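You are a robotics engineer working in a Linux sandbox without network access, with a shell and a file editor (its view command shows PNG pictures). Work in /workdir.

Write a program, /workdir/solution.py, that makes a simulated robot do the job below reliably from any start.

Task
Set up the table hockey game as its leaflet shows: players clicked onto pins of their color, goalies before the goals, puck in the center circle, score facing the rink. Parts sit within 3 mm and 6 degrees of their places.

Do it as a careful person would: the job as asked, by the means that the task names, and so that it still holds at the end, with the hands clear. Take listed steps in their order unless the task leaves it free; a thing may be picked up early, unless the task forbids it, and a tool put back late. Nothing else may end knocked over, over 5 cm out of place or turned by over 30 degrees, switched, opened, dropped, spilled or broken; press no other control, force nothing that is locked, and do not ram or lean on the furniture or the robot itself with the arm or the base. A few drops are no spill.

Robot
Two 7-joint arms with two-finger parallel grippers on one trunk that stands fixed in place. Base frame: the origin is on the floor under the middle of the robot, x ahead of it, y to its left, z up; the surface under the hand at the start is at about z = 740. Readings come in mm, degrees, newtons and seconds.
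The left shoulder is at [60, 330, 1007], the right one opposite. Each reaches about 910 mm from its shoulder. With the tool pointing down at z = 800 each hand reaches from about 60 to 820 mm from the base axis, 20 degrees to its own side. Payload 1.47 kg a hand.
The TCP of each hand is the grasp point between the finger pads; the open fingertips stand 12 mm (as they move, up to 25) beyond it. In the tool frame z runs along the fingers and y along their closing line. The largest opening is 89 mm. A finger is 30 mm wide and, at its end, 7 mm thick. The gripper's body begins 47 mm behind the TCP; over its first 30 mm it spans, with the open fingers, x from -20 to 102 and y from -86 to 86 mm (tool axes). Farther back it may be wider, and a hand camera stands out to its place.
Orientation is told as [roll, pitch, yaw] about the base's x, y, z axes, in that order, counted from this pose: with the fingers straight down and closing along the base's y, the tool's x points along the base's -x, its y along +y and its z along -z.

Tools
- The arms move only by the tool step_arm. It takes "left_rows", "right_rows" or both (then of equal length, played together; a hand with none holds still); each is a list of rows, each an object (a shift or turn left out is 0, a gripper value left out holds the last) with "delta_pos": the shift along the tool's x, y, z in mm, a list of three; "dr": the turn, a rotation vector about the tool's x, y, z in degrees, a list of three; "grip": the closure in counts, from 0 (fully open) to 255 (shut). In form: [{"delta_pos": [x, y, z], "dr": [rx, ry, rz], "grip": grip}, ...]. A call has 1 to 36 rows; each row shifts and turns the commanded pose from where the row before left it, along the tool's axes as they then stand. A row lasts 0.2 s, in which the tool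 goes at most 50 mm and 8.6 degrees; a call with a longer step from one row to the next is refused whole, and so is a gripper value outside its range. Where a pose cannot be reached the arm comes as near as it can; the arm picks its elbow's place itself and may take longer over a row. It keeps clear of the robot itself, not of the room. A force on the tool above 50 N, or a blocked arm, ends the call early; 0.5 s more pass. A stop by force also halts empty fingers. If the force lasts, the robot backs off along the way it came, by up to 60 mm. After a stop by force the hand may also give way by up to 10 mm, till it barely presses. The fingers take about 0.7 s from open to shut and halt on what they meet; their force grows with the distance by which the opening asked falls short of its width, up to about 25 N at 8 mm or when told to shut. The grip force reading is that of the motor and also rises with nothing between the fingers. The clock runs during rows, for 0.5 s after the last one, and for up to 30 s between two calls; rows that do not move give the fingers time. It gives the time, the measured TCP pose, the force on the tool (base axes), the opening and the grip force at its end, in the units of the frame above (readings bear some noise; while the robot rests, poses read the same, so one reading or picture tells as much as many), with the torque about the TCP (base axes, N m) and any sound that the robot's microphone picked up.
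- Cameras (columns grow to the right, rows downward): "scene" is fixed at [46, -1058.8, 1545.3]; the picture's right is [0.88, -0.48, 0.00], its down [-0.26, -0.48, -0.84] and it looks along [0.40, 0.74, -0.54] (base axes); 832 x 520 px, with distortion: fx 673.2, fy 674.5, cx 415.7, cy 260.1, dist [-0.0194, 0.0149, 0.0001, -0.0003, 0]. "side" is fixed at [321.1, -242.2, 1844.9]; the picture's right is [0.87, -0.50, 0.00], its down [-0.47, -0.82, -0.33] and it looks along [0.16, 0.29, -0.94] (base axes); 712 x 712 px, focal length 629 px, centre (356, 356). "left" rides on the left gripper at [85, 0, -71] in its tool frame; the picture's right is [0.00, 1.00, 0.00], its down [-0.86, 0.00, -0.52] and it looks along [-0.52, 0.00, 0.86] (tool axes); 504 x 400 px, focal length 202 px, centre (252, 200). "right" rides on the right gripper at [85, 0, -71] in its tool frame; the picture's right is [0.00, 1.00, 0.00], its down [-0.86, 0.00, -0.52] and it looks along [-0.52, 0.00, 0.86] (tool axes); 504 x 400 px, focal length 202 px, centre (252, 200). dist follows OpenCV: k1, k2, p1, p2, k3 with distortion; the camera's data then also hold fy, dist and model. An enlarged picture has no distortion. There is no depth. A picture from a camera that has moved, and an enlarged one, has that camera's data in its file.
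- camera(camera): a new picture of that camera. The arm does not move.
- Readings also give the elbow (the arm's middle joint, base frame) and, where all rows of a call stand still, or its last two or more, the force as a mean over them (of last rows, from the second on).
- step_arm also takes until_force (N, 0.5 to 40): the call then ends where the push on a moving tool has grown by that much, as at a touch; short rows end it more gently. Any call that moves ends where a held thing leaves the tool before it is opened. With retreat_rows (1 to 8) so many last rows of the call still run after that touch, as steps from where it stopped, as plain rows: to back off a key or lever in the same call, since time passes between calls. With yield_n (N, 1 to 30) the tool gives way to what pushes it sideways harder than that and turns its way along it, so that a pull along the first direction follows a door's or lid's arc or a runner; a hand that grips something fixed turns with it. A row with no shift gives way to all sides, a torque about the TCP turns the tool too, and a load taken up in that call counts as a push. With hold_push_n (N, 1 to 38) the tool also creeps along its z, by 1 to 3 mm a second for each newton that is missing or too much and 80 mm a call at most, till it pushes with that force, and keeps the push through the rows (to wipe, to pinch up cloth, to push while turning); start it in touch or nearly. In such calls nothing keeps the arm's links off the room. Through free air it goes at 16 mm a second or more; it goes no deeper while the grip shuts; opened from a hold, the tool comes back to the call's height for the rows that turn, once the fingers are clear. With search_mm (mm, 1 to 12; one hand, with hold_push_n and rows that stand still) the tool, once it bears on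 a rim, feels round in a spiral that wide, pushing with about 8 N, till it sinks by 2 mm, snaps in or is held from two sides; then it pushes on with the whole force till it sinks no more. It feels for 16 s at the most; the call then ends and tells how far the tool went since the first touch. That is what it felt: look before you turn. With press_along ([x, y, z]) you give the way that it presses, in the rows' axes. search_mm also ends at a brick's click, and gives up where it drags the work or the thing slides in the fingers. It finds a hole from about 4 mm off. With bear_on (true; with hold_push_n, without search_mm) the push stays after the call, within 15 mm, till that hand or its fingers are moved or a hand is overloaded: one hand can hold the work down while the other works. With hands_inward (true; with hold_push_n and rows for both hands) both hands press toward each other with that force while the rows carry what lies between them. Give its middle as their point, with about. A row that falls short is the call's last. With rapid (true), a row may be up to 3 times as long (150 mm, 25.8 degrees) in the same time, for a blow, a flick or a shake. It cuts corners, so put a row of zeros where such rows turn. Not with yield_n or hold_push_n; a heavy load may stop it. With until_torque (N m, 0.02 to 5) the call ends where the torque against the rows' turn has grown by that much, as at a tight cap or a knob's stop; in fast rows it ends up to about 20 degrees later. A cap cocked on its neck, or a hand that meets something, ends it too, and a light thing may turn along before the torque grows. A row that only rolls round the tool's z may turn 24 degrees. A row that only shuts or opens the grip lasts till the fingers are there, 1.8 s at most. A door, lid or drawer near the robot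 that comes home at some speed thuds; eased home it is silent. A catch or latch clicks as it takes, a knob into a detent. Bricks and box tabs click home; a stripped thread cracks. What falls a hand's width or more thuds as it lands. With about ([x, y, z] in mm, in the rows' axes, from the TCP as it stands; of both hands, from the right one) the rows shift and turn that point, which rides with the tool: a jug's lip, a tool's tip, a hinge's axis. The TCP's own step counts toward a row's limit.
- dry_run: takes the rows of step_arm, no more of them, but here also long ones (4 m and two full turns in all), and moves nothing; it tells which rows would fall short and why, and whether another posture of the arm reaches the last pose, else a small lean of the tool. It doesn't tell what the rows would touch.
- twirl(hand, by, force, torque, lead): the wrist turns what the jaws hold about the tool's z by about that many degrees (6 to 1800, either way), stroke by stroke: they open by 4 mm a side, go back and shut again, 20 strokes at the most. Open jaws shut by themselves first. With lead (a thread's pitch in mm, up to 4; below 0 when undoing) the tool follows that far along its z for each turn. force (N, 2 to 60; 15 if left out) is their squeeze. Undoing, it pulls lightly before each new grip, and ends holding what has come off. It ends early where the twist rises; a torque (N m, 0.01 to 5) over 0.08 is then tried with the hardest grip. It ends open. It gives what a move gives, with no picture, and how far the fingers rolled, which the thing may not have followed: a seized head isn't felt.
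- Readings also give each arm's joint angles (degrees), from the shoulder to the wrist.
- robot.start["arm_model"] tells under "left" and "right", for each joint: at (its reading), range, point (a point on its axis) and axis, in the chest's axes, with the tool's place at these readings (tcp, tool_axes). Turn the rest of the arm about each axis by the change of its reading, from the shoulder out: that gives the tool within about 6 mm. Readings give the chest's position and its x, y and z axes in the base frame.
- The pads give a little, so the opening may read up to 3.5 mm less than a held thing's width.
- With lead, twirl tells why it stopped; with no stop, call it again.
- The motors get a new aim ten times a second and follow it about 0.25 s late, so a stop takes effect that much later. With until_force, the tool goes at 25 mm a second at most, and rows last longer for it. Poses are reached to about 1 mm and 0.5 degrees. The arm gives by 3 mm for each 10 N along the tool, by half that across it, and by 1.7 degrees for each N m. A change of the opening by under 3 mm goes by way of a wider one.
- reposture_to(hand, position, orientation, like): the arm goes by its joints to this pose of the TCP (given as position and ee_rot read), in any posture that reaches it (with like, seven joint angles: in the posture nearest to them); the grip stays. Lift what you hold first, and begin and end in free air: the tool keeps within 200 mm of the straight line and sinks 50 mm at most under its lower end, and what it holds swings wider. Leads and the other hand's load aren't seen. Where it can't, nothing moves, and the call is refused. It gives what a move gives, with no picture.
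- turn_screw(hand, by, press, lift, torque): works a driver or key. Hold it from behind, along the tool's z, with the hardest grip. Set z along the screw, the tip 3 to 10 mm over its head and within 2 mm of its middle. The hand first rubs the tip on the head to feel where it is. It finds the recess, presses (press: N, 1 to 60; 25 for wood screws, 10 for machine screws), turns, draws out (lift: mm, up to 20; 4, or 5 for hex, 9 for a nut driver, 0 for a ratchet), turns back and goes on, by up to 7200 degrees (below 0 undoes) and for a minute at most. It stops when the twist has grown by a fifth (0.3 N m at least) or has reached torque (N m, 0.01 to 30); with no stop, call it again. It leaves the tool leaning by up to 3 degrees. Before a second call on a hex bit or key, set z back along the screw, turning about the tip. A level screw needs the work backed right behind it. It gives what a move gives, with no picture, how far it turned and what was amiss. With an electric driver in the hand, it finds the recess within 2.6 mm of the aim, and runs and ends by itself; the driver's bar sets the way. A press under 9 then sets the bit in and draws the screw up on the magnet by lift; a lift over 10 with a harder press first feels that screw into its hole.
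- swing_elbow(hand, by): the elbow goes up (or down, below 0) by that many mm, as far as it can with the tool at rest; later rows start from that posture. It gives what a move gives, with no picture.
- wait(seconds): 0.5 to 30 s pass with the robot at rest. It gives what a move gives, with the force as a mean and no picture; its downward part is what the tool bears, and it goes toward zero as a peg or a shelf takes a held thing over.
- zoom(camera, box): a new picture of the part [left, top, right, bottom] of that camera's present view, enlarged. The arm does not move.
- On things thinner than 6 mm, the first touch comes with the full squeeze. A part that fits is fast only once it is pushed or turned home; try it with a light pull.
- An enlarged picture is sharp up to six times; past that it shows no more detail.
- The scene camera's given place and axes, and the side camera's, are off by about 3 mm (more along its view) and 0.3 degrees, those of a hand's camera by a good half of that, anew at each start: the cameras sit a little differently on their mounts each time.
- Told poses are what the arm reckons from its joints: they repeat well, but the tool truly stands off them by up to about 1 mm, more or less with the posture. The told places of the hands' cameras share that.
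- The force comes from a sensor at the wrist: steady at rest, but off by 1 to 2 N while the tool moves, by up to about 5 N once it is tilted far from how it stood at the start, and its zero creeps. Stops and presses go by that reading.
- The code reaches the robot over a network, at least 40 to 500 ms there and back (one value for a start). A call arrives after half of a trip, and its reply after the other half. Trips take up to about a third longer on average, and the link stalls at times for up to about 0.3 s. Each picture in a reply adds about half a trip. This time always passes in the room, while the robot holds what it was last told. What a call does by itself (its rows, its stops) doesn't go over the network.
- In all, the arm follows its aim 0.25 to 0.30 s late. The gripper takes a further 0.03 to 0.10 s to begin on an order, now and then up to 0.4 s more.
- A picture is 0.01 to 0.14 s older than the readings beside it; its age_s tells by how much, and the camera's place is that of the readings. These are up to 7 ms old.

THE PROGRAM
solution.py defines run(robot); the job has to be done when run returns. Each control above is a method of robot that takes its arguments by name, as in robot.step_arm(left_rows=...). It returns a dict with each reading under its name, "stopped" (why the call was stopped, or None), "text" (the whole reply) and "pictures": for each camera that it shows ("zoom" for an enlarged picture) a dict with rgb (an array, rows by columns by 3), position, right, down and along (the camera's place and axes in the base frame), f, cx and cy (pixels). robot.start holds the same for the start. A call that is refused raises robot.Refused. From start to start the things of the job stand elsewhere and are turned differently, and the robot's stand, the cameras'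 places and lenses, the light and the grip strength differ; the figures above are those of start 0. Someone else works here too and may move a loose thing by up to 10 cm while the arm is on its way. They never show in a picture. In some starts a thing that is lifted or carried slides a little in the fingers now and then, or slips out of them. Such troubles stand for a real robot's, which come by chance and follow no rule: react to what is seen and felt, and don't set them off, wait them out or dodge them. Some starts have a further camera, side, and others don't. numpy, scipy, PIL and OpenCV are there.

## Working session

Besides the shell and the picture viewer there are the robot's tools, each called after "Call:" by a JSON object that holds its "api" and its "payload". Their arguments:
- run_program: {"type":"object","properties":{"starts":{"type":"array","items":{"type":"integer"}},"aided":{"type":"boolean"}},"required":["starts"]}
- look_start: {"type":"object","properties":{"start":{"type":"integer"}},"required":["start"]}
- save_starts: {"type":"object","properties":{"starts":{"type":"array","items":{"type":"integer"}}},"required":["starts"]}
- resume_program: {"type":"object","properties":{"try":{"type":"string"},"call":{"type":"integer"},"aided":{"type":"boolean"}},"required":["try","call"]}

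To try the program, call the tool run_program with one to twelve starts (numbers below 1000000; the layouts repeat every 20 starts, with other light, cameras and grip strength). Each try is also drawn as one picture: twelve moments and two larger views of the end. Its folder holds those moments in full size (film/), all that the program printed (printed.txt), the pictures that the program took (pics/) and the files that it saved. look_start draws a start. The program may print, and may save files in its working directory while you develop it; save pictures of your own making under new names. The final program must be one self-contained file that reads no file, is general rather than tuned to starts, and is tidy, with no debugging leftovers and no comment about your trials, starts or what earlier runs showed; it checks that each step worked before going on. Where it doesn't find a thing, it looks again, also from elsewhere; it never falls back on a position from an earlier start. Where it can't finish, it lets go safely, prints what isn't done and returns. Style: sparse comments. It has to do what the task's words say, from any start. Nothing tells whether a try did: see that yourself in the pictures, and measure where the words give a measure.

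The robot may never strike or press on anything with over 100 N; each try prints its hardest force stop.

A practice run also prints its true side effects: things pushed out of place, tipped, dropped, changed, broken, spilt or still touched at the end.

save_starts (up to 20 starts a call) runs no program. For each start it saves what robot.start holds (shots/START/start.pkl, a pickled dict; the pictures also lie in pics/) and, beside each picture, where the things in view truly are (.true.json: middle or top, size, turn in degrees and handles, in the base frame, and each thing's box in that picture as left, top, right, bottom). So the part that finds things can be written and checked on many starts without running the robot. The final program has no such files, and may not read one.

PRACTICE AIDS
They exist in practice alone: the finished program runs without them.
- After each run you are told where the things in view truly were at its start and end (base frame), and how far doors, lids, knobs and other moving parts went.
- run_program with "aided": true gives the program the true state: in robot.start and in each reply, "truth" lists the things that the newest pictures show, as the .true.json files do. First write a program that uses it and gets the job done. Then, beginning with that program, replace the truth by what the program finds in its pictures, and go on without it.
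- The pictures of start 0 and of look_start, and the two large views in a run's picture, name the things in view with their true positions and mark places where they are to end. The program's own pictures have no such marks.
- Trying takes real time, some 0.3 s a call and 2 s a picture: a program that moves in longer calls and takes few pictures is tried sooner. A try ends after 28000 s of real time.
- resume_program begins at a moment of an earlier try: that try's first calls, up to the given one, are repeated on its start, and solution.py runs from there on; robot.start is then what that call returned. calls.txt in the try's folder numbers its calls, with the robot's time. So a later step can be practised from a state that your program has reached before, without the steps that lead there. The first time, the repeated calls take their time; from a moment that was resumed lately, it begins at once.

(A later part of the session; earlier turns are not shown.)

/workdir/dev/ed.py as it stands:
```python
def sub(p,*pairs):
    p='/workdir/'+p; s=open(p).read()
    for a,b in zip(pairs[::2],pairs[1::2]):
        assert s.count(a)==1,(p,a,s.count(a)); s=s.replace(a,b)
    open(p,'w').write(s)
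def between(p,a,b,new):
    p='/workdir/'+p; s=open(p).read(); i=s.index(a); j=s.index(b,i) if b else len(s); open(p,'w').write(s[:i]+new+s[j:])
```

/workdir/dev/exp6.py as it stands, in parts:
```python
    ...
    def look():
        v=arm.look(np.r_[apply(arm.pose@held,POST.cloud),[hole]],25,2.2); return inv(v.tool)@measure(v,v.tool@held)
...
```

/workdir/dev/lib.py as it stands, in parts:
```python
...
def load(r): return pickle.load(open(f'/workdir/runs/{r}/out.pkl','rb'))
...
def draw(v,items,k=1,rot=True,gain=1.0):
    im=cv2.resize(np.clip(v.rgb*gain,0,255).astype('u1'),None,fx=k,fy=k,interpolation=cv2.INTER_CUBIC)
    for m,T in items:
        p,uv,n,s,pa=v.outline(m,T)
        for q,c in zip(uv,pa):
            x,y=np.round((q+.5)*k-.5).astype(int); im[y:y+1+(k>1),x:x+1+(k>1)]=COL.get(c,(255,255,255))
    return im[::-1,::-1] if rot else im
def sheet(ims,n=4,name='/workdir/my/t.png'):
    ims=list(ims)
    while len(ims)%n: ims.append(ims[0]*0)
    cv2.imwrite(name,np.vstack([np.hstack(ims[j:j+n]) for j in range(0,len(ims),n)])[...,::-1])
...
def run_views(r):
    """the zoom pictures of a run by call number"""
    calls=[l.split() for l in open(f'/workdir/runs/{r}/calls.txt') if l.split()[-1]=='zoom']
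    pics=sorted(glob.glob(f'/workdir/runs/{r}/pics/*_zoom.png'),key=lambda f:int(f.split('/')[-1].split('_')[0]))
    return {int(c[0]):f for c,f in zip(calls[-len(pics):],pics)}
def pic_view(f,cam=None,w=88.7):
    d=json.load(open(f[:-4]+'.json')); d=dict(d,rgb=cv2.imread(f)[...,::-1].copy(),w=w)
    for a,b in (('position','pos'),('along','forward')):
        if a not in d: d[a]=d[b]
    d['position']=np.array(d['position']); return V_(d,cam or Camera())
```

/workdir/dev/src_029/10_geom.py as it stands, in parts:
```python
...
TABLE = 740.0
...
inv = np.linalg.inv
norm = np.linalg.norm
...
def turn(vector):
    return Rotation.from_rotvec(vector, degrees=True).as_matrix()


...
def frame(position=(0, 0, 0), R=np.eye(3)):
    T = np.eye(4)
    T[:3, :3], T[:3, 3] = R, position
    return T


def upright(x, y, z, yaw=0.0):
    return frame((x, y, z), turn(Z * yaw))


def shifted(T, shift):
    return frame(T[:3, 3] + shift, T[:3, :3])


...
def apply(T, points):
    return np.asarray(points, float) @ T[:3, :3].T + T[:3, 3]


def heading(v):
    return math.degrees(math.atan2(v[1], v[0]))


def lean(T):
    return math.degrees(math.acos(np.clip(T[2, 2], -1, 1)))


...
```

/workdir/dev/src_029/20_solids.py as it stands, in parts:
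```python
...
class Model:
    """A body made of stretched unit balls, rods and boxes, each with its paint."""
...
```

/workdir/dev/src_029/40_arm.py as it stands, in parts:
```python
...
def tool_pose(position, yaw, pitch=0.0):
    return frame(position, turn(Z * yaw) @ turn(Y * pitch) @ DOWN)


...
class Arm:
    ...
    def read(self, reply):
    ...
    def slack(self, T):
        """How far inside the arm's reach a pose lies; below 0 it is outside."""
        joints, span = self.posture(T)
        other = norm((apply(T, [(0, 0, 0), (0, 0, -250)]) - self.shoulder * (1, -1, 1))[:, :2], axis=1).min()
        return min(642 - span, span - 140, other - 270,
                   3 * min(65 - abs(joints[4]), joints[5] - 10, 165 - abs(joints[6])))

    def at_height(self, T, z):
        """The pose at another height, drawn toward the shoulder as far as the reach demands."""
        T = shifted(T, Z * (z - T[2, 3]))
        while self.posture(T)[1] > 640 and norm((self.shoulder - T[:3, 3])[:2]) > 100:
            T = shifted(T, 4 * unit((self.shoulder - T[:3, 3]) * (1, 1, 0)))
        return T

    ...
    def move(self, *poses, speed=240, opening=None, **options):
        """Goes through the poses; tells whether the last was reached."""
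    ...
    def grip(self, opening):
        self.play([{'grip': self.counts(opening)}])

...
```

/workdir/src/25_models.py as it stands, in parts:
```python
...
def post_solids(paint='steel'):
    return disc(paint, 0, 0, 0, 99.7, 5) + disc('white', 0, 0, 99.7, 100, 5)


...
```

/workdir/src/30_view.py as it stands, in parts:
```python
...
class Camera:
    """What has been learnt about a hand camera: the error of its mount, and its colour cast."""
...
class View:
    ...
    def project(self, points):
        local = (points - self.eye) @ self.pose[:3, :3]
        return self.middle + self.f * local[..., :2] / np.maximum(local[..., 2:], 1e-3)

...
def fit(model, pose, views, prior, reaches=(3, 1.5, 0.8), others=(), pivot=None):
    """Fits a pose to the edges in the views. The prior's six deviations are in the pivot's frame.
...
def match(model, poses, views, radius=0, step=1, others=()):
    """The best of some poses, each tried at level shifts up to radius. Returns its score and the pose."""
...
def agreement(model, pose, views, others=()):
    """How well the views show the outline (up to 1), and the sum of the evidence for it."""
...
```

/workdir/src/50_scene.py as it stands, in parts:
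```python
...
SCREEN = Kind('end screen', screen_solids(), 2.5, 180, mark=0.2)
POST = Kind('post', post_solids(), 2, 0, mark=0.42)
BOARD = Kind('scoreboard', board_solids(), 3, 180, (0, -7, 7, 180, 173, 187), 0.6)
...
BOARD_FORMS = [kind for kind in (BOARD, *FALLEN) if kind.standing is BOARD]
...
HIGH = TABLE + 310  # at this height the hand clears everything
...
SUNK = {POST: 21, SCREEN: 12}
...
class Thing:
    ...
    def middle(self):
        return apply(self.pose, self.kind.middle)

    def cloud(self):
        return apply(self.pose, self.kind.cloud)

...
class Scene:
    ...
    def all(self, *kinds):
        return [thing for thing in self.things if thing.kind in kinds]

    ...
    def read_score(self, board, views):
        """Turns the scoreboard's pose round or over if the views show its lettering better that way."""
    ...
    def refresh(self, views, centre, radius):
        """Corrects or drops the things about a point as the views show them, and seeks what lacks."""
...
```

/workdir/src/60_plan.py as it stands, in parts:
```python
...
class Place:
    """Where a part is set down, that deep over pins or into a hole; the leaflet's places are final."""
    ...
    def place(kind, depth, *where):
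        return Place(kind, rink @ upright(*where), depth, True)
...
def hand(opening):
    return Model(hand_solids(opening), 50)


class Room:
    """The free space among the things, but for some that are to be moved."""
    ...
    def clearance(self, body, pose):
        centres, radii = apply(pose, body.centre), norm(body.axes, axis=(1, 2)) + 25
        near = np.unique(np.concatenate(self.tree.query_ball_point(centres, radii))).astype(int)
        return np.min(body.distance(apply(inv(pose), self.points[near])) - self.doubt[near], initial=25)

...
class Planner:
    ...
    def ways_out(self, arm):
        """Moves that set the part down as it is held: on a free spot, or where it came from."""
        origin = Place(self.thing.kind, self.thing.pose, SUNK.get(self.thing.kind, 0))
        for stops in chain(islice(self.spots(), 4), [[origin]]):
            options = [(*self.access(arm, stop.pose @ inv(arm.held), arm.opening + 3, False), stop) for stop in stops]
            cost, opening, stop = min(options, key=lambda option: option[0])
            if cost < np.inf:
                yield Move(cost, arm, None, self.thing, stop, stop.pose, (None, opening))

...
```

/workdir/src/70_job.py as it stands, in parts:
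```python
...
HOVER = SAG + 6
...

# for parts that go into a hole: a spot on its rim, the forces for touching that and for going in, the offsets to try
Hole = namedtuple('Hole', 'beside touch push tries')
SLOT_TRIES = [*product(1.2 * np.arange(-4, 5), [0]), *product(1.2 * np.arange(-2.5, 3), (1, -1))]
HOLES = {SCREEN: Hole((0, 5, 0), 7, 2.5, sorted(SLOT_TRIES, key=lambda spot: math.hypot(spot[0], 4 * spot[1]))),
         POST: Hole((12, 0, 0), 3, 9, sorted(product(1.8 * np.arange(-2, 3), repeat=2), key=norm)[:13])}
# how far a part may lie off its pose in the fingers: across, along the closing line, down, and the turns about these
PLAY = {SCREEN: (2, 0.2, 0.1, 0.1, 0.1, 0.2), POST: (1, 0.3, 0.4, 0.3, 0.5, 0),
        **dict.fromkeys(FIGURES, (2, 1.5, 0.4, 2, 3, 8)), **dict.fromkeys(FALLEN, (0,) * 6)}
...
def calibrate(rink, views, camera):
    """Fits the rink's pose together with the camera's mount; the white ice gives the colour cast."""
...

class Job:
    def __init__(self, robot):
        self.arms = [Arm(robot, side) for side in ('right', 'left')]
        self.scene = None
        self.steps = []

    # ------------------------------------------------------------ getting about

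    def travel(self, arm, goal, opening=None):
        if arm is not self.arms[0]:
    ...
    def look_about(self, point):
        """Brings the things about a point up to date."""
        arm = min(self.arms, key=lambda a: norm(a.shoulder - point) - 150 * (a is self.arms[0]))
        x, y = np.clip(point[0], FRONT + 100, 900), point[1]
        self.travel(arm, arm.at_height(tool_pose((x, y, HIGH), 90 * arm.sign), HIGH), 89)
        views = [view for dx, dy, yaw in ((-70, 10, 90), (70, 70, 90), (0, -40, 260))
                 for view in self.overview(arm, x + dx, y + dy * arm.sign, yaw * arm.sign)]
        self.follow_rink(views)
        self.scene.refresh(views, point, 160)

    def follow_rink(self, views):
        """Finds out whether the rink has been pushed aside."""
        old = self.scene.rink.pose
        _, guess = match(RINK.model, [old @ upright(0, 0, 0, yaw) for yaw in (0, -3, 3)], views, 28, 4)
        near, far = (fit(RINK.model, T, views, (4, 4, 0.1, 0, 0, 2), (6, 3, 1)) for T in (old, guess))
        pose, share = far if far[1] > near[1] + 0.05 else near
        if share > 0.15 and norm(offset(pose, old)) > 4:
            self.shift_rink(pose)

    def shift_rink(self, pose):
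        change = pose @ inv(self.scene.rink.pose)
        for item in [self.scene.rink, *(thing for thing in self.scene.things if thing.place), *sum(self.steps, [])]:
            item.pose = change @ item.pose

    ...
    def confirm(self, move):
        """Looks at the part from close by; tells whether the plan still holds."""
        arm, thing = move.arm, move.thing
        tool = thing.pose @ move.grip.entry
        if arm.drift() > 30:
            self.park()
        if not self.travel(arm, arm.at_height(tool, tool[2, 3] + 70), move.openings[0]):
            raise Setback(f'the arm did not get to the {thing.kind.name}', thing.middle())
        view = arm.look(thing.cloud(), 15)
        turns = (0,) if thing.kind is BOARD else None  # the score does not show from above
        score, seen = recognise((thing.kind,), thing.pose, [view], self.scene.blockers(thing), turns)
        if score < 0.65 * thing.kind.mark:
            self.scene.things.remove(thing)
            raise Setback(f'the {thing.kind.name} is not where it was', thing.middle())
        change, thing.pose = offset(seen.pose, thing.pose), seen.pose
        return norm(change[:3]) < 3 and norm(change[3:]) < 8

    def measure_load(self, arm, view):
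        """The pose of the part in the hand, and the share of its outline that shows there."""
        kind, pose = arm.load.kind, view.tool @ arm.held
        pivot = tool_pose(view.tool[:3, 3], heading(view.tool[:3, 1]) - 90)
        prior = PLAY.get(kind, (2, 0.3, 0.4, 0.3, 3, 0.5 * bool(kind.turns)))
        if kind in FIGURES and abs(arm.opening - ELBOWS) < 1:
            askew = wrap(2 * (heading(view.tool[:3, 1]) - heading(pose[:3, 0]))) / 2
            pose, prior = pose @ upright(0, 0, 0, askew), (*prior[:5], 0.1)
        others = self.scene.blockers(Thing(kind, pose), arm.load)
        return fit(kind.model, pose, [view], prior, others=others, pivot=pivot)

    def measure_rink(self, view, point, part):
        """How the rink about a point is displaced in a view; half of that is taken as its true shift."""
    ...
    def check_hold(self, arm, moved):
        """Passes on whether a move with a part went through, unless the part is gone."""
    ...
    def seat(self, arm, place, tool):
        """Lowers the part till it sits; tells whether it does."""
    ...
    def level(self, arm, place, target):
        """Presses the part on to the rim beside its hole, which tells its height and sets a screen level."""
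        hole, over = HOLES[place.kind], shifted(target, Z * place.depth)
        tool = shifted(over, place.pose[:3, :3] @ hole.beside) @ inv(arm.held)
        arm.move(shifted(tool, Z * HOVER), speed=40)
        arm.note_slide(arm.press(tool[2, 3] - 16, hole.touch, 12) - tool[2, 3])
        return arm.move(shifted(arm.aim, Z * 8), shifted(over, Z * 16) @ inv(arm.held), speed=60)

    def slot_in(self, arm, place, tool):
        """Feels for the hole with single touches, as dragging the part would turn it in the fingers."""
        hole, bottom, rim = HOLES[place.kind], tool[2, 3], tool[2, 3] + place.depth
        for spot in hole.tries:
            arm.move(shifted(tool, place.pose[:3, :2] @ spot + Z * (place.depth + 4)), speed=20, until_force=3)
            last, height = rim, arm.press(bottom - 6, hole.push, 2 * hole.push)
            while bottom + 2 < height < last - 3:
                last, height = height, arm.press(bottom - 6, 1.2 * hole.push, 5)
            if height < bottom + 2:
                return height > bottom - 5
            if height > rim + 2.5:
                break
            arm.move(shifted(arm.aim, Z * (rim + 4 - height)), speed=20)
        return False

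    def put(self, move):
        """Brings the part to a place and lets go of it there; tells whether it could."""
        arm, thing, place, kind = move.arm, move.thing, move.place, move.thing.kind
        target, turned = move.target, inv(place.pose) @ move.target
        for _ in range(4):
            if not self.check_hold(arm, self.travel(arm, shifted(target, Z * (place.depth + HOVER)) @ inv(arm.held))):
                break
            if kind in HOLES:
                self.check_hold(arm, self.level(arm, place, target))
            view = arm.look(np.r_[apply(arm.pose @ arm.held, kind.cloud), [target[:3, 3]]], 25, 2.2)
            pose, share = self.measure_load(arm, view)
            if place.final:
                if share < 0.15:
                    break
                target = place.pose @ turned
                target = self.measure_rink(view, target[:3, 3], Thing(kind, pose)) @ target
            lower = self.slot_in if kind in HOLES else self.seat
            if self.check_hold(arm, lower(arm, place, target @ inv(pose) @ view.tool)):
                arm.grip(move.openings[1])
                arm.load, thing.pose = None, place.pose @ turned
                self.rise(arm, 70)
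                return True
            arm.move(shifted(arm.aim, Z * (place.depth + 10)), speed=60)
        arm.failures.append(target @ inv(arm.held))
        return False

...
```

```bash
cd /workdir; cat src/10_geom.py dev/exp6.py dev/n2.py dev/hook.py dev/drop3.py dev/lib.py
```

```text
"""Sets up the table hockey game in the order of its leaflet.

Parts are found in the hand cameras' pictures by fitting the outlines of small solid models.
Lengths are in mm, angles in degrees, poses are 4x4 matrices in the base frame.
"""
import math
import re
from collections import namedtuple
from contextlib import suppress
from functools import cache, lru_cache, partial
from itertools import chain, islice, product

import cv2
import numpy as np
from scipy import ndimage
from scipy.optimize import linear_sum_assignment
from scipy.spatial import Delaunay, cKDTree
from scipy.spatial.transform import Rotation

TABLE = 740.0
X, Y, Z = np.eye(3)
inv = np.linalg.inv
norm = np.linalg.norm


# ---------------------------------------------------------------- geometry

def unit(v):
    return v / (norm(v, axis=-1, keepdims=True) + 1e-12)


def wrap(angle):
    return (angle + 180) % 360 - 180


def turn(vector):
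    return Rotation.from_rotvec(vector, degrees=True).as_matrix()


def turn_of(R):
    return Rotation.from_matrix(R).as_rotvec(degrees=True)


def frame(position=(0, 0, 0), R=np.eye(3)):
    T = np.eye(4)
    T[:3, :3], T[:3, 3] = R, position
    return T


def upright(x, y, z, yaw=0.0):
    return frame((x, y, z), turn(Z * yaw))


def shifted(T, shift):
    return frame(T[:3, 3] + shift, T[:3, :3])


def nudged(T, step):
    """Shifts a pose by step[:3] and turns it about its own origin by step[3:]."""
    return frame(T[:3, 3] + step[:3], turn(step[3:]) @ T[:3, :3])


def offset(A, B):
    return np.r_[A[:3, 3] - B[:3, 3], turn_of(A[:3, :3] @ B[:3, :3].T)]


def apply(T, points):
    return np.asarray(points, float) @ T[:3, :3].T + T[:3, 3]


def heading(v):
    return math.degrees(math.atan2(v[1], v[0]))


def lean(T):
    return math.degrees(math.acos(np.clip(T[2, 2], -1, 1)))


def grid(*axes):
    return np.stack(np.meshgrid(*axes, indexing='ij'), -1)


M=Model(disc('colourless',0,0,0,99.7,5)+disc('white',0,0,99.7,100,5),1.4)
def measure(view,pose):
    pad=apply(pose,Z*82); axis=view.tool[:3,1]
    def leaning(a):
        T=frame(pad,turn(axis*a))@frame(-pad)@pose
        return T
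    H=[match(M,[leaning(a)],[view],2,1)[1] for a in np.arange(-24,25,1.5)]
    T=max(H,key=lambda T:agreement(M,T,[view])[1])
    return fit(M,T,[view],(1,.5,.3,.5,1,0),(1.5,.8),pivot=tool_pose(apply(T,Z*82),heading(axis)-90))[0]
def run(robot):
    np.set_printoptions(precision=1,suppress=True,linewidth=200)
    arm=Arm(robot,'right'); arm.camera.mount=np.array([-.83,-2.08,1.01,-.07,.1,.06]); arm.camera.tint=np.array([.1,-.1])
    print('first probe',arm.pose[:3,3],swing_and_twist(arm.pose)[0],arm.force,robot.start['text'][-300:])
    arm.move(shifted(arm.pose,Z*(888.3-arm.pose[2,3])),speed=40)
    held=inv(arm.pose)@upright(*arm.pose[:2,3],796); hole=np.array([585.0,19.3,780])
    def look():
        v=arm.look(np.r_[apply(arm.pose@held,POST.cloud),[hole]],25,2.2); return inv(v.tool)@measure(v,v.tool@held)
    held=look(); P=arm.pose@held; print('foot',P[:3,3],'axis',P[:2,2]*57.3)
    yaw=heading(P[:3,0])
    for dx,dy in [(0,0),(1,0),(-1,0),(2,0),(-2,0),(3,0),(-3,0),(0,1),(0,-1),(0,2),(0,-2),(0,3),(0,-3),(0,4),(0,-4),(0,6),(0,-6),(2,2),(-2,-2),(3,-3),(0,0)]:
        tool=upright(*(hole+(dx,dy,0)),yaw)@inv(held)
        arm.move(shifted(tool,Z*16),speed=40); arm.move(shifted(tool,Z*4),speed=20); f0=arm.force; p0=arm.pose
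        h=arm.press(tool[2,3]-26,9,18)-tool[2,3]; f=arm.force-f0; d=(arm.pose-p0)[:2,3]
        arm.move(shifted(arm.aim,Z*(16-h)),speed=30)
        old=held; held=look(); P=arm.pose@held
        print((dx,dy),'off',(p0-tool)[:2,3],f'h {h:5.1f}','F',f,'d',d,'foot moved',(P-arm.pose@old)[:2,3],f'lean in hand {180-lean(held):.1f}',flush=True)
exec(open('/workdir/dev/lib.py').read())
D=pickle.load(open('/workdir/dev/k2.pkl','rb')); S=[d for d in D if d['k']=='post']
P=run_views('031_start117'); cam=Camera(); rink=calibrate(upright(469.5,-20,740,-90),[pic_view(P[c],cam) for c in (11,13,15,17)],cam)
for c in (359,406,448):
    v=pic_view(P[c],cam,9.6); T=upright(*v.tool[:2,3],796); S.append(dict(r=f'117_{c}',v=v,T0=T,T1=T,true=apply(T,Z*50)))
M=Model(disc('colourless',0,0,0,99.7,5)+disc('white',0,0,99.7,100,5),1.4)
def measure(view,pose):
    pad=apply(pose,Z*82); axis=view.tool[:3,1]
    def leaning(a):
        T=frame(pad,turn(axis*a))@frame(-pad)@pose
        return shifted(T,Z*(pose[2,3]-T[2,3]))
    H=[(a,match(M,[leaning(a)],[view],2,1)[1]) for a in np.arange(-30,31,1.5)]
    E=np.array([agreement(M,T,[view])[1] for a,T in H]); A=np.array([a for a,T in H])
    k=np.argmax(E-abs(A)/40); T=H[k][1]; second=E[abs(A-A[k])>6].max()
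    pivot=tool_pose(apply(T,Z*82),heading(axis)-90)
    T2,sh=fit(M,T,[view],(1,.5,.3,.5,1,0),(1.5,.8),pivot=pivot)
    return E[k],second,T,T2,sh
ims=[]; N=[]
for d in S:
    v=d['v']; t0=time.time(); s,s2,T,T2,sh=measure(v,d['T0']); R=v.tool[:3,:3]
    a=heading(v.tool[:3,1])-90; L=lambda e:(turn(Z*-a)@e)*(-1,1,1)
    e=L(apply(T2,Z*50)-d['true']); e0=L(apply(d['T1'],Z*50)-d['true'])
    if d['r'] in('024_start38','024_start56') and norm(e0)>9: continue
    if norm(e)>2 or lean(T2)>2 or s-s2<1 or '117' in d['r']:
        print(d['r'],f'{s:.1f} {s2:.1f} {sh:.2f} lean {lean(T2):4.1f}','foot-T0',L((T2-d['T0'])[:3,3])[:2],'old',L((d['T1']-d['T0'])[:3,3])[:2],'mid-true',e,f'{time.time()-t0:.1f}')
        im=draw(v,[(M,T2)],1,gain=1.3); ims.append(im[40:380,215:290])
    else: N.append(np.r_[s,s-s2,sh,e[:2],e0[:2],L((T2-d['T1'])[:3,3])[:2]])
N=np.array(N); print(len(N),'mean',N.mean(0),'\nsd',N.std(0),'\nmin',N.min(0),'\nmax',N.max(0))
sheet(ims,19)
import pickle,time,traceback,sys
np.set_printoptions(precision=1,suppress=True,linewidth=200)
def show(T): return f'{T[:3,3].round(1)} yaw {heading(T[:3,0]):.1f} lean {lean(T):.1f}'
LOG={'views':[],'fits':[],'truth':[],'scenes':[]}
TR=open('trace.txt','w'); NCALL=[0]; NOW=[0]; JOB=[None]
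def tr(*a): print(f'{NCALL[0]:4d} {NOW[0]:6.1f}',*a,file=TR,flush=True)
def caller(k=2): return sys._getframe(k).f_code.co_name
class Spy:
    def __init__(s,r): s.r=r; s.start=r.start; s.Refused=r.Refused
    def __getattr__(s,n):
        f=getattr(s.r,n)
        def g(**k):
            r=f(**k); NCALL[0]+=1; NOW[0]=r.get('t',NOW[0])
            odd=[l for l in r['text'].split('\n') if not re.match(r'(t:|left_|right_|chest|(left|right) joints allow|stops so far)',l) and l.strip()]
            if n!='zoom' and (odd or n!='step_arm'):
                a=JOB[0].arms[0].side
                tr('   ',n,{x:y for x,y in k.items() if 'rows' not in x and x not in('like','position','orientation','press_along')},r.get(a+'_position'),r.get(a+'_contact_force'),r.get(a+'_grip_width'),' / '.join(odd).replace('the force on the tool changed by as much as was asked; the commanded pose now lies on the row\'s line, as far along as the tool','FORCE')[:260])
            A=JOB[0] and JOB[0].arms[0]
            if A and A.load and n=='step_arm' and abs(r[A.side+'_grip_width']-A.opening)>1.5 and not any('grip' in w for w in k[A.side+'_rows']): tr('  OPENING',A.opening,r[A.side+'_grip_width'],r[A.side+'_position'])
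            if r.get('truth'): LOG['truth'].append((NCALL[0],len(LOG['views']),r['truth']))
            return r
        return g
_zoom=Arm.zoom
def zoom(self,corners):
    v=_zoom(self,corners); v.n=len(LOG['views'])
    LOG['views'].append(dict(png=cv2.imencode('.png',v.rgb.astype('u1'))[1],position=v.told[:3,3],right=v.told[:3,0],down=v.told[:3,1],along=v.told[:3,2],f=v.f,cx=v.middle[0]+.5,cy=v.middle[1]+.5,tool=v.tool,side=self.side,w=self.opening,call=NCALL[0],by=[f.name for f in traceback.extract_stack()[-5:-1]]))
    LOG[self.side]=self.camera.__dict__
    return v
Arm.zoom=zoom
def name_of(model): return next((k.name for k in (RINK,*PARTS,*FALLEN) if k.model is model),'?')
_fit=fit
def fit(model,pose,views,prior,reaches=(3,1.5,.8),others=(),pivot=None):
    r=_fit(model,pose,views,prior,reaches,others,pivot); c=caller()
    if c!='recognise':
        P=frame(pose[:3,3]) if pivot is None else pivot; d=offset(inv(P)@r[0]@inv(pose)@P,np.eye(4))
        tr('  fit',c,name_of(model),'v',views[0].n,d,f'{r[1]:.2f}'); LOG['fits'].append((c,name_of(model),views[0].n,pose,r[0],r[1]))
    return r
_rec=recognise
def recognise(kinds,guess,views,others=(),turns=None):
    r=_rec(kinds,guess,views,others,turns); c=caller()
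    if c!='find':
        tr('  rec',c,r[1] and r[1].kind.name,'v',views[0].n,r[1] and offset(r[1].pose,guess)[[0,1,5]],f'{r[0]:.2f}')
        if r[1]: LOG['fits'].append((c,r[1].kind.name,views[0].n,guess,r[1].pose,r[0]))
    return r
_nm=next_move
def next_move(*a):
    t0=time.process_time(); m=_nm(*a)
    if m.arm:
        G=m.grip.entry; tr('MOVE',m.thing.kind.name,m.arm.side,f'cost {m.cost:.1f} from',show(m.thing.pose),'to',show(m.target),'depth',m.place.depth,'grip',G[:3,3],f'spin {heading(G[:3,1])-90:.0f} tilt {180-lean(G):.0f} w {m.grip.width:.1f}',m.openings,f'{time.process_time()-t0:.0f}s')
    else: tr('NO MOVE')
    return m
def spy(cls,n,after):
    f=getattr(cls,n)
    def g(self,*a,**k):
        t0=time.process_time(); r=f(self,*a,**k); after(self,r,time.process_time()-t0,*a); return r
    setattr(cls,n,g)
def _found(s,r,dt,*a):
    LOG['scenes'].append((NCALL[0],[(t.kind.name,t.pose) for t in s.things])); LOG['rink']=s.rink.pose
    tr('FOUND',len(s.things),'lacking',[k.name for k in s.lacking(*STOCK)],f'{dt:.0f}s')
spy(Scene,'find',_found)
spy(Arm,'grip',lambda s,r,dt,o:o==0 and tr('  width',s.opening,'J',s.joints.round().astype(int),f'drift {s.drift():.0f}'))
spy(Job,'seat',lambda s,r,dt,arm,place,tool:tr('  seat',r,offset(arm.pose,tool)[:3],arm.opening))
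spy(Job,'slot_in',lambda s,r,dt,arm,place,tool:tr('  seat',r,offset(arm.pose,tool)[:3],arm.opening))
spy(Job,'level',lambda s,r,dt,arm,*a:tr('  level',r,inv(arm.held)[:3,3]))
_fr=Job.follow_rink
def follow_rink(s,v):
    o=s.scene.rink.pose; _fr(s,v)
    if s.scene.rink.pose is not o: tr('SETBACK RINK MOVED',offset(s.scene.rink.pose,o))
Job.follow_rink=follow_rink
_sb=Setback.__init__
def _init(s,why,*a): _sb(s,why,*a); tr('SETBACK',why,a)
Setback.__init__=_init
_ji=Job.__init__
def _jinit(s,r): JOB[0]=s; _ji(s,r)
Job.__init__=_jinit
_run=run
def run(robot):
    try: _run(Spy(robot))
    except SystemExit as e: print('EXIT',e)
    finally:
        pickle.dump(LOG,open('out.pkl','wb')); tr('END',f'cpu {time.process_time():.0f}s')
_travel=Job.travel; DROPS=[14,0]
def travel(self,arm,goal,opening=None):
    if arm.load and arm.load.kind is POST and DROPS and arm.load.pose[2,3]>TABLE+2:
        tilt=DROPS.pop(); tr('SETBACK FORCED DROP post',tilt)
        P=Planner(self.scene,self.arms,0,Thing(GOAL,arm.load.pose))
        stop=next(P.spots(ice=False))[0].pose
        T=nudged(shifted(arm.aim,(stop-arm.load.pose)[:3,3]+Z*5),np.r_[0,0,0,tilt,0,0])
        _travel(self,arm,T); arm.grip(arm.opening+14); self.rise(arm,40,60); arm.grip(0); return True
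    return _travel(self,arm,goal,opening)
Job.travel=travel
_ls=leaflet_steps
def leaflet_steps(rink): return _ls(rink)[5:]
import glob,pickle,json,sys,time,os
for _f in sorted(glob.glob('/workdir/src/[0-9]*.py')):
    exec(compile(open(_f).read(),_f,'exec'),globals())
np.set_printoptions(precision=2,suppress=True,linewidth=200)
def load(r): return pickle.load(open(f'/workdir/runs/{r}/out.pkl','rb'))
COL={'orange':(255,255,0),'purple':(0,255,0),'wood':(0,255,255),'black':(255,0,255),'white':(255,0,0),'red':(0,255,255),'blue':(255,255,0),'green':(255,0,0),'steel':(0,255,0),'yellow':(255,0,0)}
def draw(v,items,k=1,rot=True,gain=1.0):
    im=cv2.resize(np.clip(v.rgb*gain,0,255).astype('u1'),None,fx=k,fy=k,interpolation=cv2.INTER_CUBIC)
    for m,T in items:
        p,uv,n,s,pa=v.outline(m,T)
        for q,c in zip(uv,pa):
            x,y=np.round((q+.5)*k-.5).astype(int); im[y:y+1+(k>1),x:x+1+(k>1)]=COL.get(c,(255,255,255))
    return im[::-1,::-1] if rot else im
def sheet(ims,n=4,name='/workdir/my/t.png'):
    ims=list(ims)
    while len(ims)%n: ims.append(ims[0]*0)
    cv2.imwrite(name,np.vstack([np.hstack(ims[j:j+n]) for j in range(0,len(ims),n)])[...,::-1])
def show(T): return f'{T[:3,3].round(2)} yaw {heading(T[:3,0]):.2f} lean {lean(T):.2f}'
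def refine(build,P,free,groups,reaches=(2,1.2,.8,.6),pp=(3,3,3,3,3,5),cams=(),sig=1.5,verbose=True):
    """build(P)->solids; groups: list of [pose,views]; free: names in P"""
    P={k:np.array(v,float) for k,v in P.items()}
    idx=[(k,j) for k in free for j in range(P[k].size)]
    n=len(idx); x=np.zeros(n+6*len(groups)+6*len(cams)); m0=[c.mount.copy() for c in cams]
    prior=np.r_[np.full(n,sig),np.tile(np.array(pp)+1e-3,len(groups)),np.tile([2,2,3,.25,.25,.25],len(cams))]
    def par(x):
        Q={k:v.copy() for k,v in P.items()}
        for (k,j),d in zip(idx,x): Q[k].flat[j]+=d
        return Q
    def setc(x):
        for i,c in enumerate(cams): c.mount=m0[i]+x[n+6*len(groups)+6*i:][:6]
        for g in groups:
            for v in g[1]: v.align()
    for reach in reaches:
        setc(x); M=Model(build(par(x)),P.get('step',1.0)); seen=[]
        for gi,(T,views) in enumerate(groups):
            T=nudged(T,x[n+6*gi:][:6])
            for v in views:
                e=v.edges(M,T,reach)
                if not e: continue
                u=np.einsum('kij,nkj->nki',M.to_unit,e[0][:,None]-M.centre)
                r=np.where(M.shape==BALL,norm(u,axis=2),np.where(M.shape==ROD,np.maximum(norm(u[...,:2],axis=2),abs(u[...,2])),abs(u).max(2)))
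                o=abs(r-1).argmin(1)
                seen.append((gi,v,o,u[np.arange(len(o)),o],e))
        def misses(x):
            setc(x); S=build(par(x)); c=np.array([s[2] for s in S]); A=np.array([s[3] for s in S])
            return np.concatenate([((v.project(apply(nudged(groups[gi][0],x[n+6*gi:][:6]),c[o]+np.einsum('nij,nj->ni',A[o],u)))-e[1])*e[2]).sum(1) for gi,v,o,u,e in seen])
        w=np.concatenate([s[4][3] for s in seen])
        x=solve(misses,w*3,x,prior,.6*reach); r=misses(x)
        if verbose: print('reach',reach,'n',len(r),'rms',np.sqrt(np.average(np.minimum(r*r,1),weights=w)).round(3),'w',w.mean().round(2))
    for gi,g in enumerate(groups): g[0]=nudged(g[0],x[n+6*gi:][:6])
    Q=par(x)
    if verbose:
        for k in free: print(k,Q[k].round(2).tolist())
        for g in groups: print(show(g[0]))
        for c in cams: print('mount',c.mount)
    return Q
def V_(d,cam=None):
    if cam is None:
        cam=Camera(); cam.mount=d['mount']; cam.tint=d['tint']
    v=View(d,cam,None,None); T=d.get('tool'); v.tool=T if isinstance(T,np.ndarray) else v.told@inv(LENS); v.hand=Model(hand_solids(d.get('w',88.7)),50)
    return v
def truth(s):
    T={}
    for f in glob.glob(f'/workdir/shots/{s%20}/pics/*.true.json'):
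        for t in json.load(open(f))['things']: T[(t['name'],tuple(t['centre']))]=t
    return list(T.values())
def views(o):
    cams={}
    for s in SIDES:
        cams[s]=Camera(); cams[s].__dict__.update(o.get(s,{}))
    out=[]
    for d in o['views']:
        d=dict(d,rgb=cv2.imdecode(d['png'],1)); v=V_(d,cams[d['side']]); v.by=d['by']; v.side=d['side']; v.n=len(out); out.append(v)
    return out
def run_views(r):
    """the zoom pictures of a run by call number"""
    calls=[l.split() for l in open(f'/workdir/runs/{r}/calls.txt') if l.split()[-1]=='zoom']
    pics=sorted(glob.glob(f'/workdir/runs/{r}/pics/*_zoom.png'),key=lambda f:int(f.split('/')[-1].split('_')[0]))
    return {int(c[0]):f for c,f in zip(calls[-len(pics):],pics)}
def pic_view(f,cam=None,w=88.7):
    d=json.load(open(f[:-4]+'.json')); d=dict(d,rgb=cv2.imread(f)[...,::-1].copy(),w=w)
    for a,b in (('position','pos'),('along','forward')):
        if a not in d: d[a]=d[b]
    d['position']=np.array(d['position']); return V_(d,cam or Camera())
```

```bash
cd /workdir; cat dev/ed.py; cat > dev/e40.py <<'EOF'
exec(open('/workdir/dev/ed.py').read())
J='/workdir/src/70_job.py'
sub(J,'''# for parts that go into a hole: a spot on its rim, the forces for touching that and for going in, the offsets to try
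Hole = namedtuple('Hole', 'beside touch push tries')
SLOT_TRIES = [*product(1.2 * np.arange(-4, 5), [0]), *product(1.2 * np.arange(-2.5, 3), (1, -1))]
HOLES = {SCREEN: Hole((0, 5, 0), 7, 2.5, sorted(SLOT_TRIES, key=lambda spot: math.hypot(spot[0], 4 * spot[1]))),
         POST: Hole((12, 0, 0), 3, 9, sorted(product(1.8 * np.arange(-2, 3), repeat=2), key=norm)[:13])}
''','''HELD_POST = Model(post_solids('colourless'), 1.4)  # over the wood, its brightness tells little

# for parts that go into a hole: a spot on its rim, the forces for touching that and for going in, and the offsets
# to try after each look; a post tips in the fingers when it misses, so it gets a new look for every try
Hole = namedtuple('Hole', 'beside touch push rounds')
SLOT_TRIES = [*product(1.2 * np.arange(-4, 5), [0]), *product(1.2 * np.arange(-2.5, 3), (1, -1))]
POST_TRIES = [(0, 0), *sorted(product((0, -1.8, 1.8), repeat=2), key=norm)]
HOLES = {SCREEN: Hole((0, 5, 0), 7, 2.5, 4 * [sorted(SLOT_TRIES, key=lambda spot: math.hypot(spot[0], 4 * spot[1]))]),
         POST: Hole((12, 0, 0), 3, 9, [[spot] for spot in POST_TRIES])}
''')
sub(J,"PLAY = {SCREEN: (2, 0.2, 0.1, 0.1, 0.1, 0.2), POST: (1, 0.3, 0.4, 0.3, 0.5, 0),","PLAY = {SCREEN: (2, 0.2, 0.1, 0.1, 0.1, 0.2), POST: (1, 0.5, 0.3, 0.5, 1, 0),")
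sub(J,'''        kind, pose = arm.load.kind, view.tool @ arm.held
        pivot = tool_pose(view.tool[:3, 3], heading(view.tool[:3, 1]) - 90)
        prior = PLAY.get(kind, (2, 0.3, 0.4, 0.3, 3, 0.5 * bool(kind.turns)))
''','''        kind, pose = arm.load.kind, view.tool @ arm.held
        pivot = tool_pose(view.tool[:3, 3], heading(view.tool[:3, 1]) - 90)
        prior = PLAY.get(kind, (2, 0.3, 0.4, 0.3, 3, 0.5 * bool(kind.turns)))
        if kind is POST:
            pose, share = fit(HELD_POST, tipped_post(pose, view), [view], prior, (1.5, 0.8), pivot=pivot)
            arm.held = inv(view.tool) @ pose
            return pose, share
''')
sub(J,'''class Job:
''','''def tipped_post(pose, view):
    """The pose of a held post that agrees best with a view; it can tip about the closing line."""
    pads, found = apply(pose, Z * 82), []
    for angle in np.arange(-9, 9.1, 1.5):
        guess = frame(pads, turn(angle * view.tool[:3, 1])) @ frame(-pads) @ pose
        guess = match(HELD_POST, [shifted(guess, Z * (pose - guess)[2, 3])], [view], 2)[1]
        found.append((agreement(HELD_POST, guess, [view])[1] - abs(angle) / 6, guess))
    return max(found, key=lambda f: f[0])[1]


class Job:
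''')
sub(J,'''    def slot_in(self, arm, place, tool):''','''    def slot_in(self, arm, place, tool, spots):''')
sub(J,"for spot in hole.tries:","for spot in spots:")
between(J,'''        for _ in range(4):
            if not self.check_hold(arm, self.travel''','''                arm.grip(move.openings[1])''','''        room = Room(self.scene, thing)
        for spots in HOLES[kind].rounds if kind in HOLES and place.depth else 4 * [None]:
            if not self.check_hold(arm, self.travel(arm, shifted(target, Z * (place.depth + HOVER)) @ inv(arm.held))):
                break
            if spots:
                self.check_hold(arm, self.level(arm, place, target))
            view = arm.look(np.r_[apply(arm.pose @ arm.held, kind.cloud), [target[:3, 3]]], 25, 2.2)
            pose, share = self.measure_load(arm, view)
            if place.final:
                if share < 0.15:
                    break
                target = place.pose @ turned
                target = self.measure_rink(view, target[:3, 3], Thing(kind, pose)) @ target
            tool = target @ inv(pose) @ view.tool
            if kind is POST and room.clearance(hand(round(arm.opening)), tool) < -5:
                break
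            if self.check_hold(arm, self.slot_in(arm, place, tool, spots) if spots else self.seat(arm, place, tool)):
''')
sub(J,'''        self.scene.refresh(views, point, 160)
''','''        self.scene.refresh(views, point, 160)
        for board in self.scene.all(*BOARD_FORMS):
            if not board.place and norm((board.middle() - point)[:2]) < 160:
                self.scene.read_score(board, views + self.side_views(arm, board))

    def side_views(self, arm, board):
        """Views of both broad sides of the scoreboard, unless it lies flat."""
        normal, views = (board.pose @ board.kind.lying)[:3, 1], []
        for side in (normal, -normal) if abs(normal[2]) < 0.5 else ():
            poses = [arm.at_height(tool_pose(board.middle() + 70 * side, heading(-side) + off), HIGH)
                     for off in (0, -30, 30, -60, 60)]
            arm.move(arm.at_height(arm.aim, HIGH), max(poses, key=lambda pose: min(arm.slack(pose), 1)))
            views.append(arm.look(board.cloud(), 20))
        return views
''')
sub(J,"turns = (0,) if thing.kind is BOARD else None","turns = (0,) if thing.kind in BOARD_FORMS else None")
P='/workdir/src/60_plan.py'
sub(P,"origin = Place(self.thing.kind, self.thing.pose, SUNK.get(self.thing.kind, 0))","origin = Place(self.thing.kind, self.thing.pose, SUNK.get(self.thing.kind, 0) * (self.thing.pose[2, 3] > TABLE + 3))")
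EOF
python3 dev/e40.py; grep -n "def put" -A36 src/70_job.py; awk 'length>120{print FILENAME": "FNR}' src/*.py
```

```text
def sub(p,*pairs):
    p='/workdir/'+p; s=open(p).read()
    for a,b in zip(pairs[::2],pairs[1::2]):
        assert s.count(a)==1,(p,a,s.count(a)); s=s.replace(a,b)
    open(p,'w').write(s)
def between(p,a,b,new):
    p='/workdir/'+p; s=open(p).read(); i=s.index(a); j=s.index(b,i) if b else len(s); open(p,'w').write(s[:i]+new+s[j:])
266:    def put(self, move):
267-        """Brings the part to a place and lets go of it there; tells whether it could."""
268-        arm, thing, place, kind = move.arm, move.thing, move.place, move.thing.kind
269-        target, turned = move.target, inv(place.pose) @ move.target
270-        for _ in range(4):
271-            if not self.check_hold(arm, self.travel(arm, shifted(target, Z * (place.depth + HOVER)) @ inv(arm.held))):
272-                break
273-            if kind in HOLES:
274-                self.check_hold(arm, self.level(arm, place, target))
275-            view = arm.look(np.r_[apply(arm.pose @ arm.held, kind.cloud), [target[:3, 3]]], 25, 2.2)
276-            pose, share = self.measure_load(arm, view)
277-            if place.final:
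278-                if share < 0.15:
279-                    break
280-                target = place.pose @ turned
281-                target = self.measure_rink(view, target[:3, 3], Thing(kind, pose)) @ target
282-            lower = self.slot_in if kind in HOLES else self.seat
283-            if self.check_hold(arm, lower(arm, place, target @ inv(pose) @ view.tool)):
284-                arm.grip(move.openings[1])
285-                arm.load, thing.pose = None, place.pose @ turned
286-                self.rise(arm, 70)
287-                return True
288-            arm.move(shifted(arm.aim, Z * (place.depth + 10)), speed=60)
289-        arm.failures.append(target @ inv(arm.held))
290-        return False
291-
292-    def verify(self, move):
293-        """Looks whether the part stands where it was put."""
294-        arm, thing, kind = move.arm, move.thing, move.thing.kind
295-        if kind in FALLEN:
296-            self.scene.things.remove(thing)
297-            return self.look_about(thing.middle())
298-        view = arm.look(thing.cloud(), 20)
299-        pose, share = fit(kind.model, thing.pose, [view], (3, 3, 0.3, 0.3, 0.3, 6 * bool(kind.turns)),
300-                          others=self.scene.blockers(thing))
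301-        if share < 0.25:
302-            raise Setback(f'the {kind.name} does not stand where it was put', thing.middle())Traceback (most recent call last):
  File "/workdir/dev/e40.py", line 3, in <module>
    sub(J,'''# for parts that go into a hole: a spot on its rim, the forces for touching that and for going in, the offsets to try
    ~~~^^^^^^^^^^^^^^^^^^^^^^^^^^^^^^^^^^^^^^^^^^^^^^^^^^^^^^^^^^^^^^^^^^^^^^^^^^^^^^^^^^^^^^^^^^^^^^^^^^^^^^^^^^^^^^^^^^^^^^^^^^^
    Hole = namedtuple('Hole', 'beside touch push tries')
    ^^^^^^^^^^^^^^^^^^^^^^^^^^^^^^^^^^^^^^^^^^^^^^^^^^^^
    ...<11 lines>...
             POST: Hole((12, 0, 0), 3, 9, [[spot] for spot in POST_TRIES])}
             ^^^^^^^^^^^^^^^^^^^^^^^^^^^^^^^^^^^^^^^^^^^^^^^^^^^^^^^^^^^^^^
    ''')
    ^^^^
  File "<string>", line 2, in sub
FileNotFoundError: [Errno 2] No such file or directory: '/workdir//workdir/src/70_job.py'
```

```bash
cd /workdir; sed -i "s#J='/workdir/src#J='src#; s#P='/workdir/src#P='src#" dev/e40.py; python3 dev/e40.py; grep -n "def put" -A30 src/70_job.py; awk 'length>120{print FILENAME": "FNR}' src/*.py
cat > dev/n3.py <<'EOF'
exec(open('/workdir/dev/lib.py').read())
D=pickle.load(open('/workdir/dev/k2.pkl','rb')); S=[d for d in D if d['k']=='post']
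P=run_views('031_start117'); cam=Camera(); rink=calibrate(upright(469.5,-20,740,-90),[pic_view(P[c],cam) for c in (11,13,15,17)],cam)
for c in (359,406,448):
    v=pic_view(P[c],cam,9.6); T=upright(*v.tool[:2,3],796); S.append(dict(r=f'117_{c}',v=v,T0=T,T1=T,true=apply(T,Z*50)))
class A: pass
N=[]
for d in S:
    v=d['v']; arm=A(); arm.load=Thing(POST,d['T0']); arm.held=inv(v.tool)@d['T0']; t0=time.time()
    T2,sh=Job.measure_load(None,arm,v)
    a=heading(v.tool[:3,1])-90; L=lambda e:(turn(Z*-a)@e)*(-1,1,1)
    e=L(apply(T2,Z*50)-d['true']); e0=L(apply(d['T1'],Z*50)-d['true'])
    if d['r'] in('024_start38','024_start56') and norm(e0)>9: continue
    if norm(e)>2 or lean(T2)>1.5 or '117' in d['r'] or sh<.22:
        print(d['r'],f'{sh:.2f} lean {lean(T2):4.1f}','foot-T0',L((T2-d['T0'])[:3,3]),'old',L((d['T1']-d['T0'])[:3,3])[:2],'mid-true',e,f'{time.time()-t0:.1f}')
    else: N.append(np.r_[sh,lean(T2),e[:2],e0[:2],L((T2-d['T1'])[:3,3])])
N=np.array(N); print(len(N),'share lean e e0 new-old\nmean',N.mean(0),'\nsd',N.std(0),'\nmin',N.min(0),'\nmax',N.max(0))
EOF
export OMP_NUM_THREADS=1 OPENBLAS_NUM_THREADS=1; python3 dev/n3.py
```

```text
297:    def put(self, move):
298-        """Brings the part to a place and lets go of it there; tells whether it could."""
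299-        arm, thing, place, kind = move.arm, move.thing, move.place, move.thing.kind
300-        target, turned = move.target, inv(place.pose) @ move.target
301-        room = Room(self.scene, thing)
302-        for spots in HOLES[kind].rounds if kind in HOLES and place.depth else 4 * [None]:
303-            if not self.check_hold(arm, self.travel(arm, shifted(target, Z * (place.depth + HOVER)) @ inv(arm.held))):
304-                break
305-            if spots:
306-                self.check_hold(arm, self.level(arm, place, target))
307-            view = arm.look(np.r_[apply(arm.pose @ arm.held, kind.cloud), [target[:3, 3]]], 25, 2.2)
308-            pose, share = self.measure_load(arm, view)
309-            if place.final:
310-                if share < 0.15:
311-                    break
312-                target = place.pose @ turned
313-                target = self.measure_rink(view, target[:3, 3], Thing(kind, pose)) @ target
314-            tool = target @ inv(pose) @ view.tool
315-            if kind is POST and room.clearance(hand(round(arm.opening)), tool) < -5:
316-                break
317-            if self.check_hold(arm, self.slot_in(arm, place, tool, spots) if spots else self.seat(arm, place, tool)):
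318-                arm.grip(move.openings[1])
319-                arm.load, thing.pose = None, place.pose @ turned
320-                self.rise(arm, 70)
321-                return True
322-            arm.move(shifted(arm.aim, Z * (place.depth + 10)), speed=60)
323-        arm.failures.append(target @ inv(arm.held))
324-        return False
325-
326-    def verify(self, move):
327-        """Looks whether the part stands where it was put."""
src/60_plan.py: 209
024_start38 0.40 lean  3.6 foot-T0 [ 4.15  0.28 -0.09] old [4.2  0.12] mid-true [-1.17  0.36 -0.05] 0.0
024_start54 0.41 lean  0.6 foot-T0 [-2.17 -0.38  0.06] old [ 0.58 -0.28] mid-true [-2.15  0.22  0.3 ] 0.0
024_start56 0.39 lean  7.9 foot-T0 [-13.59  -0.82   0.13] old [3.26 1.01] mid-true [-2.38  0.28 -2.21] 0.0
026_start60 0.19 lean  3.5 foot-T0 [ 2.77 -1.61  0.  ] old [-1.69  0.12] mid-true [ 0.54 -2.01 -0.14] 0.0
026_start70 0.30 lean  3.1 foot-T0 [ 3.18  0.48 -0.05] old [-0.97 -0.35] mid-true [ 0.46 -0.47 -0.21] 0.0
026_start70 0.40 lean  1.9 foot-T0 [ 2.4  -0.33  0.03] old [-1.15 -0.44] mid-true [ 0.15 -0.89  0.19] 0.0
027_start61 0.21 lean  0.1 foot-T0 [-0.3  -2.02  0.04] old [-0.46  0.62] mid-true [ 0.47 -1.46 -0.19] 0.0
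027_start78 0.21 lean  1.2 foot-T0 [-1.05  0.3   0.11] old [-1.57 -0.13] mid-true [-1.    0.05 -0.15] 0.0
117_359 0.31 lean  0.3 foot-T0 [-2.1  -0.16 -0.04] old [-0.  0.] mid-true [-1.96  0.06 -0.04] 0.0
117_406 0.13 lean  1.4 foot-T0 [-4.42  0.78  0.02] old [-0.  0.] mid-true [-3.21  0.59  0.  ] 0.0
117_448 0.43 lean  0.2 foot-T0 [-0.7   0.33  0.05] old [-0.  0.] mid-true [-0.54  0.24  0.05] 0.0
54 share lean e e0 new-old
mean [ 0.37  0.52 -0.41 -0.23 -0.14 -0.17 -0.65 -0.09 -0.29] 
sd [0.07 0.25 0.62 0.69 1.06 0.65 1.76 0.33 0.19] 
min [  0.23   0.04  -1.95  -1.61  -2.32  -1.44 -10.84  -2.1   -0.7 ] 
max [0.48 1.44 0.84 1.51 5.32 1.56 0.31 0.58 0.12]
```

```bash
cd /workdir; cat >> dev/n3.py <<'EOF'
ims=[]
for d in S:
    if d['r'] in('024_start54','026_start60','026_start70','027_start61','027_start78','117_359','117_406'):
        v=d['v']; arm=A(); arm.load=Thing(POST,d['T0']); arm.held=inv(v.tool)@d['T0']; T2,sh=Job.measure_load(None,arm,v)
        uv=v.project(T2[:3,3]); x,y=int(503-uv[0])*2,int(399-uv[1])*2
        pad=lambda im:cv2.copyMakeBorder(np.ascontiguousarray(im),300,300,300,300,0)[y+300-220:y+300+220,x+300-55:x+300+55]
        ims.append(np.vstack([pad(draw(v,[],2,gain=1.3)),pad(draw(v,[(HELD_POST,T2)],2,gain=1.3))])); print(d['r'],L((T2-d['T1'])[:3,3]).round(1),end='; ')
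sheet(ims,len(ims))
EOF
export OMP_NUM_THREADS=1 OPENBLAS_NUM_THREADS=1; python3 dev/n3.py | tail -1
```

```text
024_start54 [ 2.7  0.1 -0.1]; 024_start54 [ 5.  -0.1 -0.1]; 026_start60 [-1.8 -4.4 -0.3]; 026_start60 [-2.1  2.8 -0.2]; 026_start70 [ 2.8 -3.2  0.1]; 026_start70 [ 3.1 -1.7  0. ]; 027_start61 [ 0.3 -0.1 -0.4]; 027_start61 [-2.6 -0.2 -0.1]; 027_start78 [ 0.4  0.3 -0.5]; 027_start78 [-0.6  0.2 -0.3]; 117_359 [ 2.1  0.2 -0. ]; 117_406 [ 4.4 -0.8  0. ]; 
```

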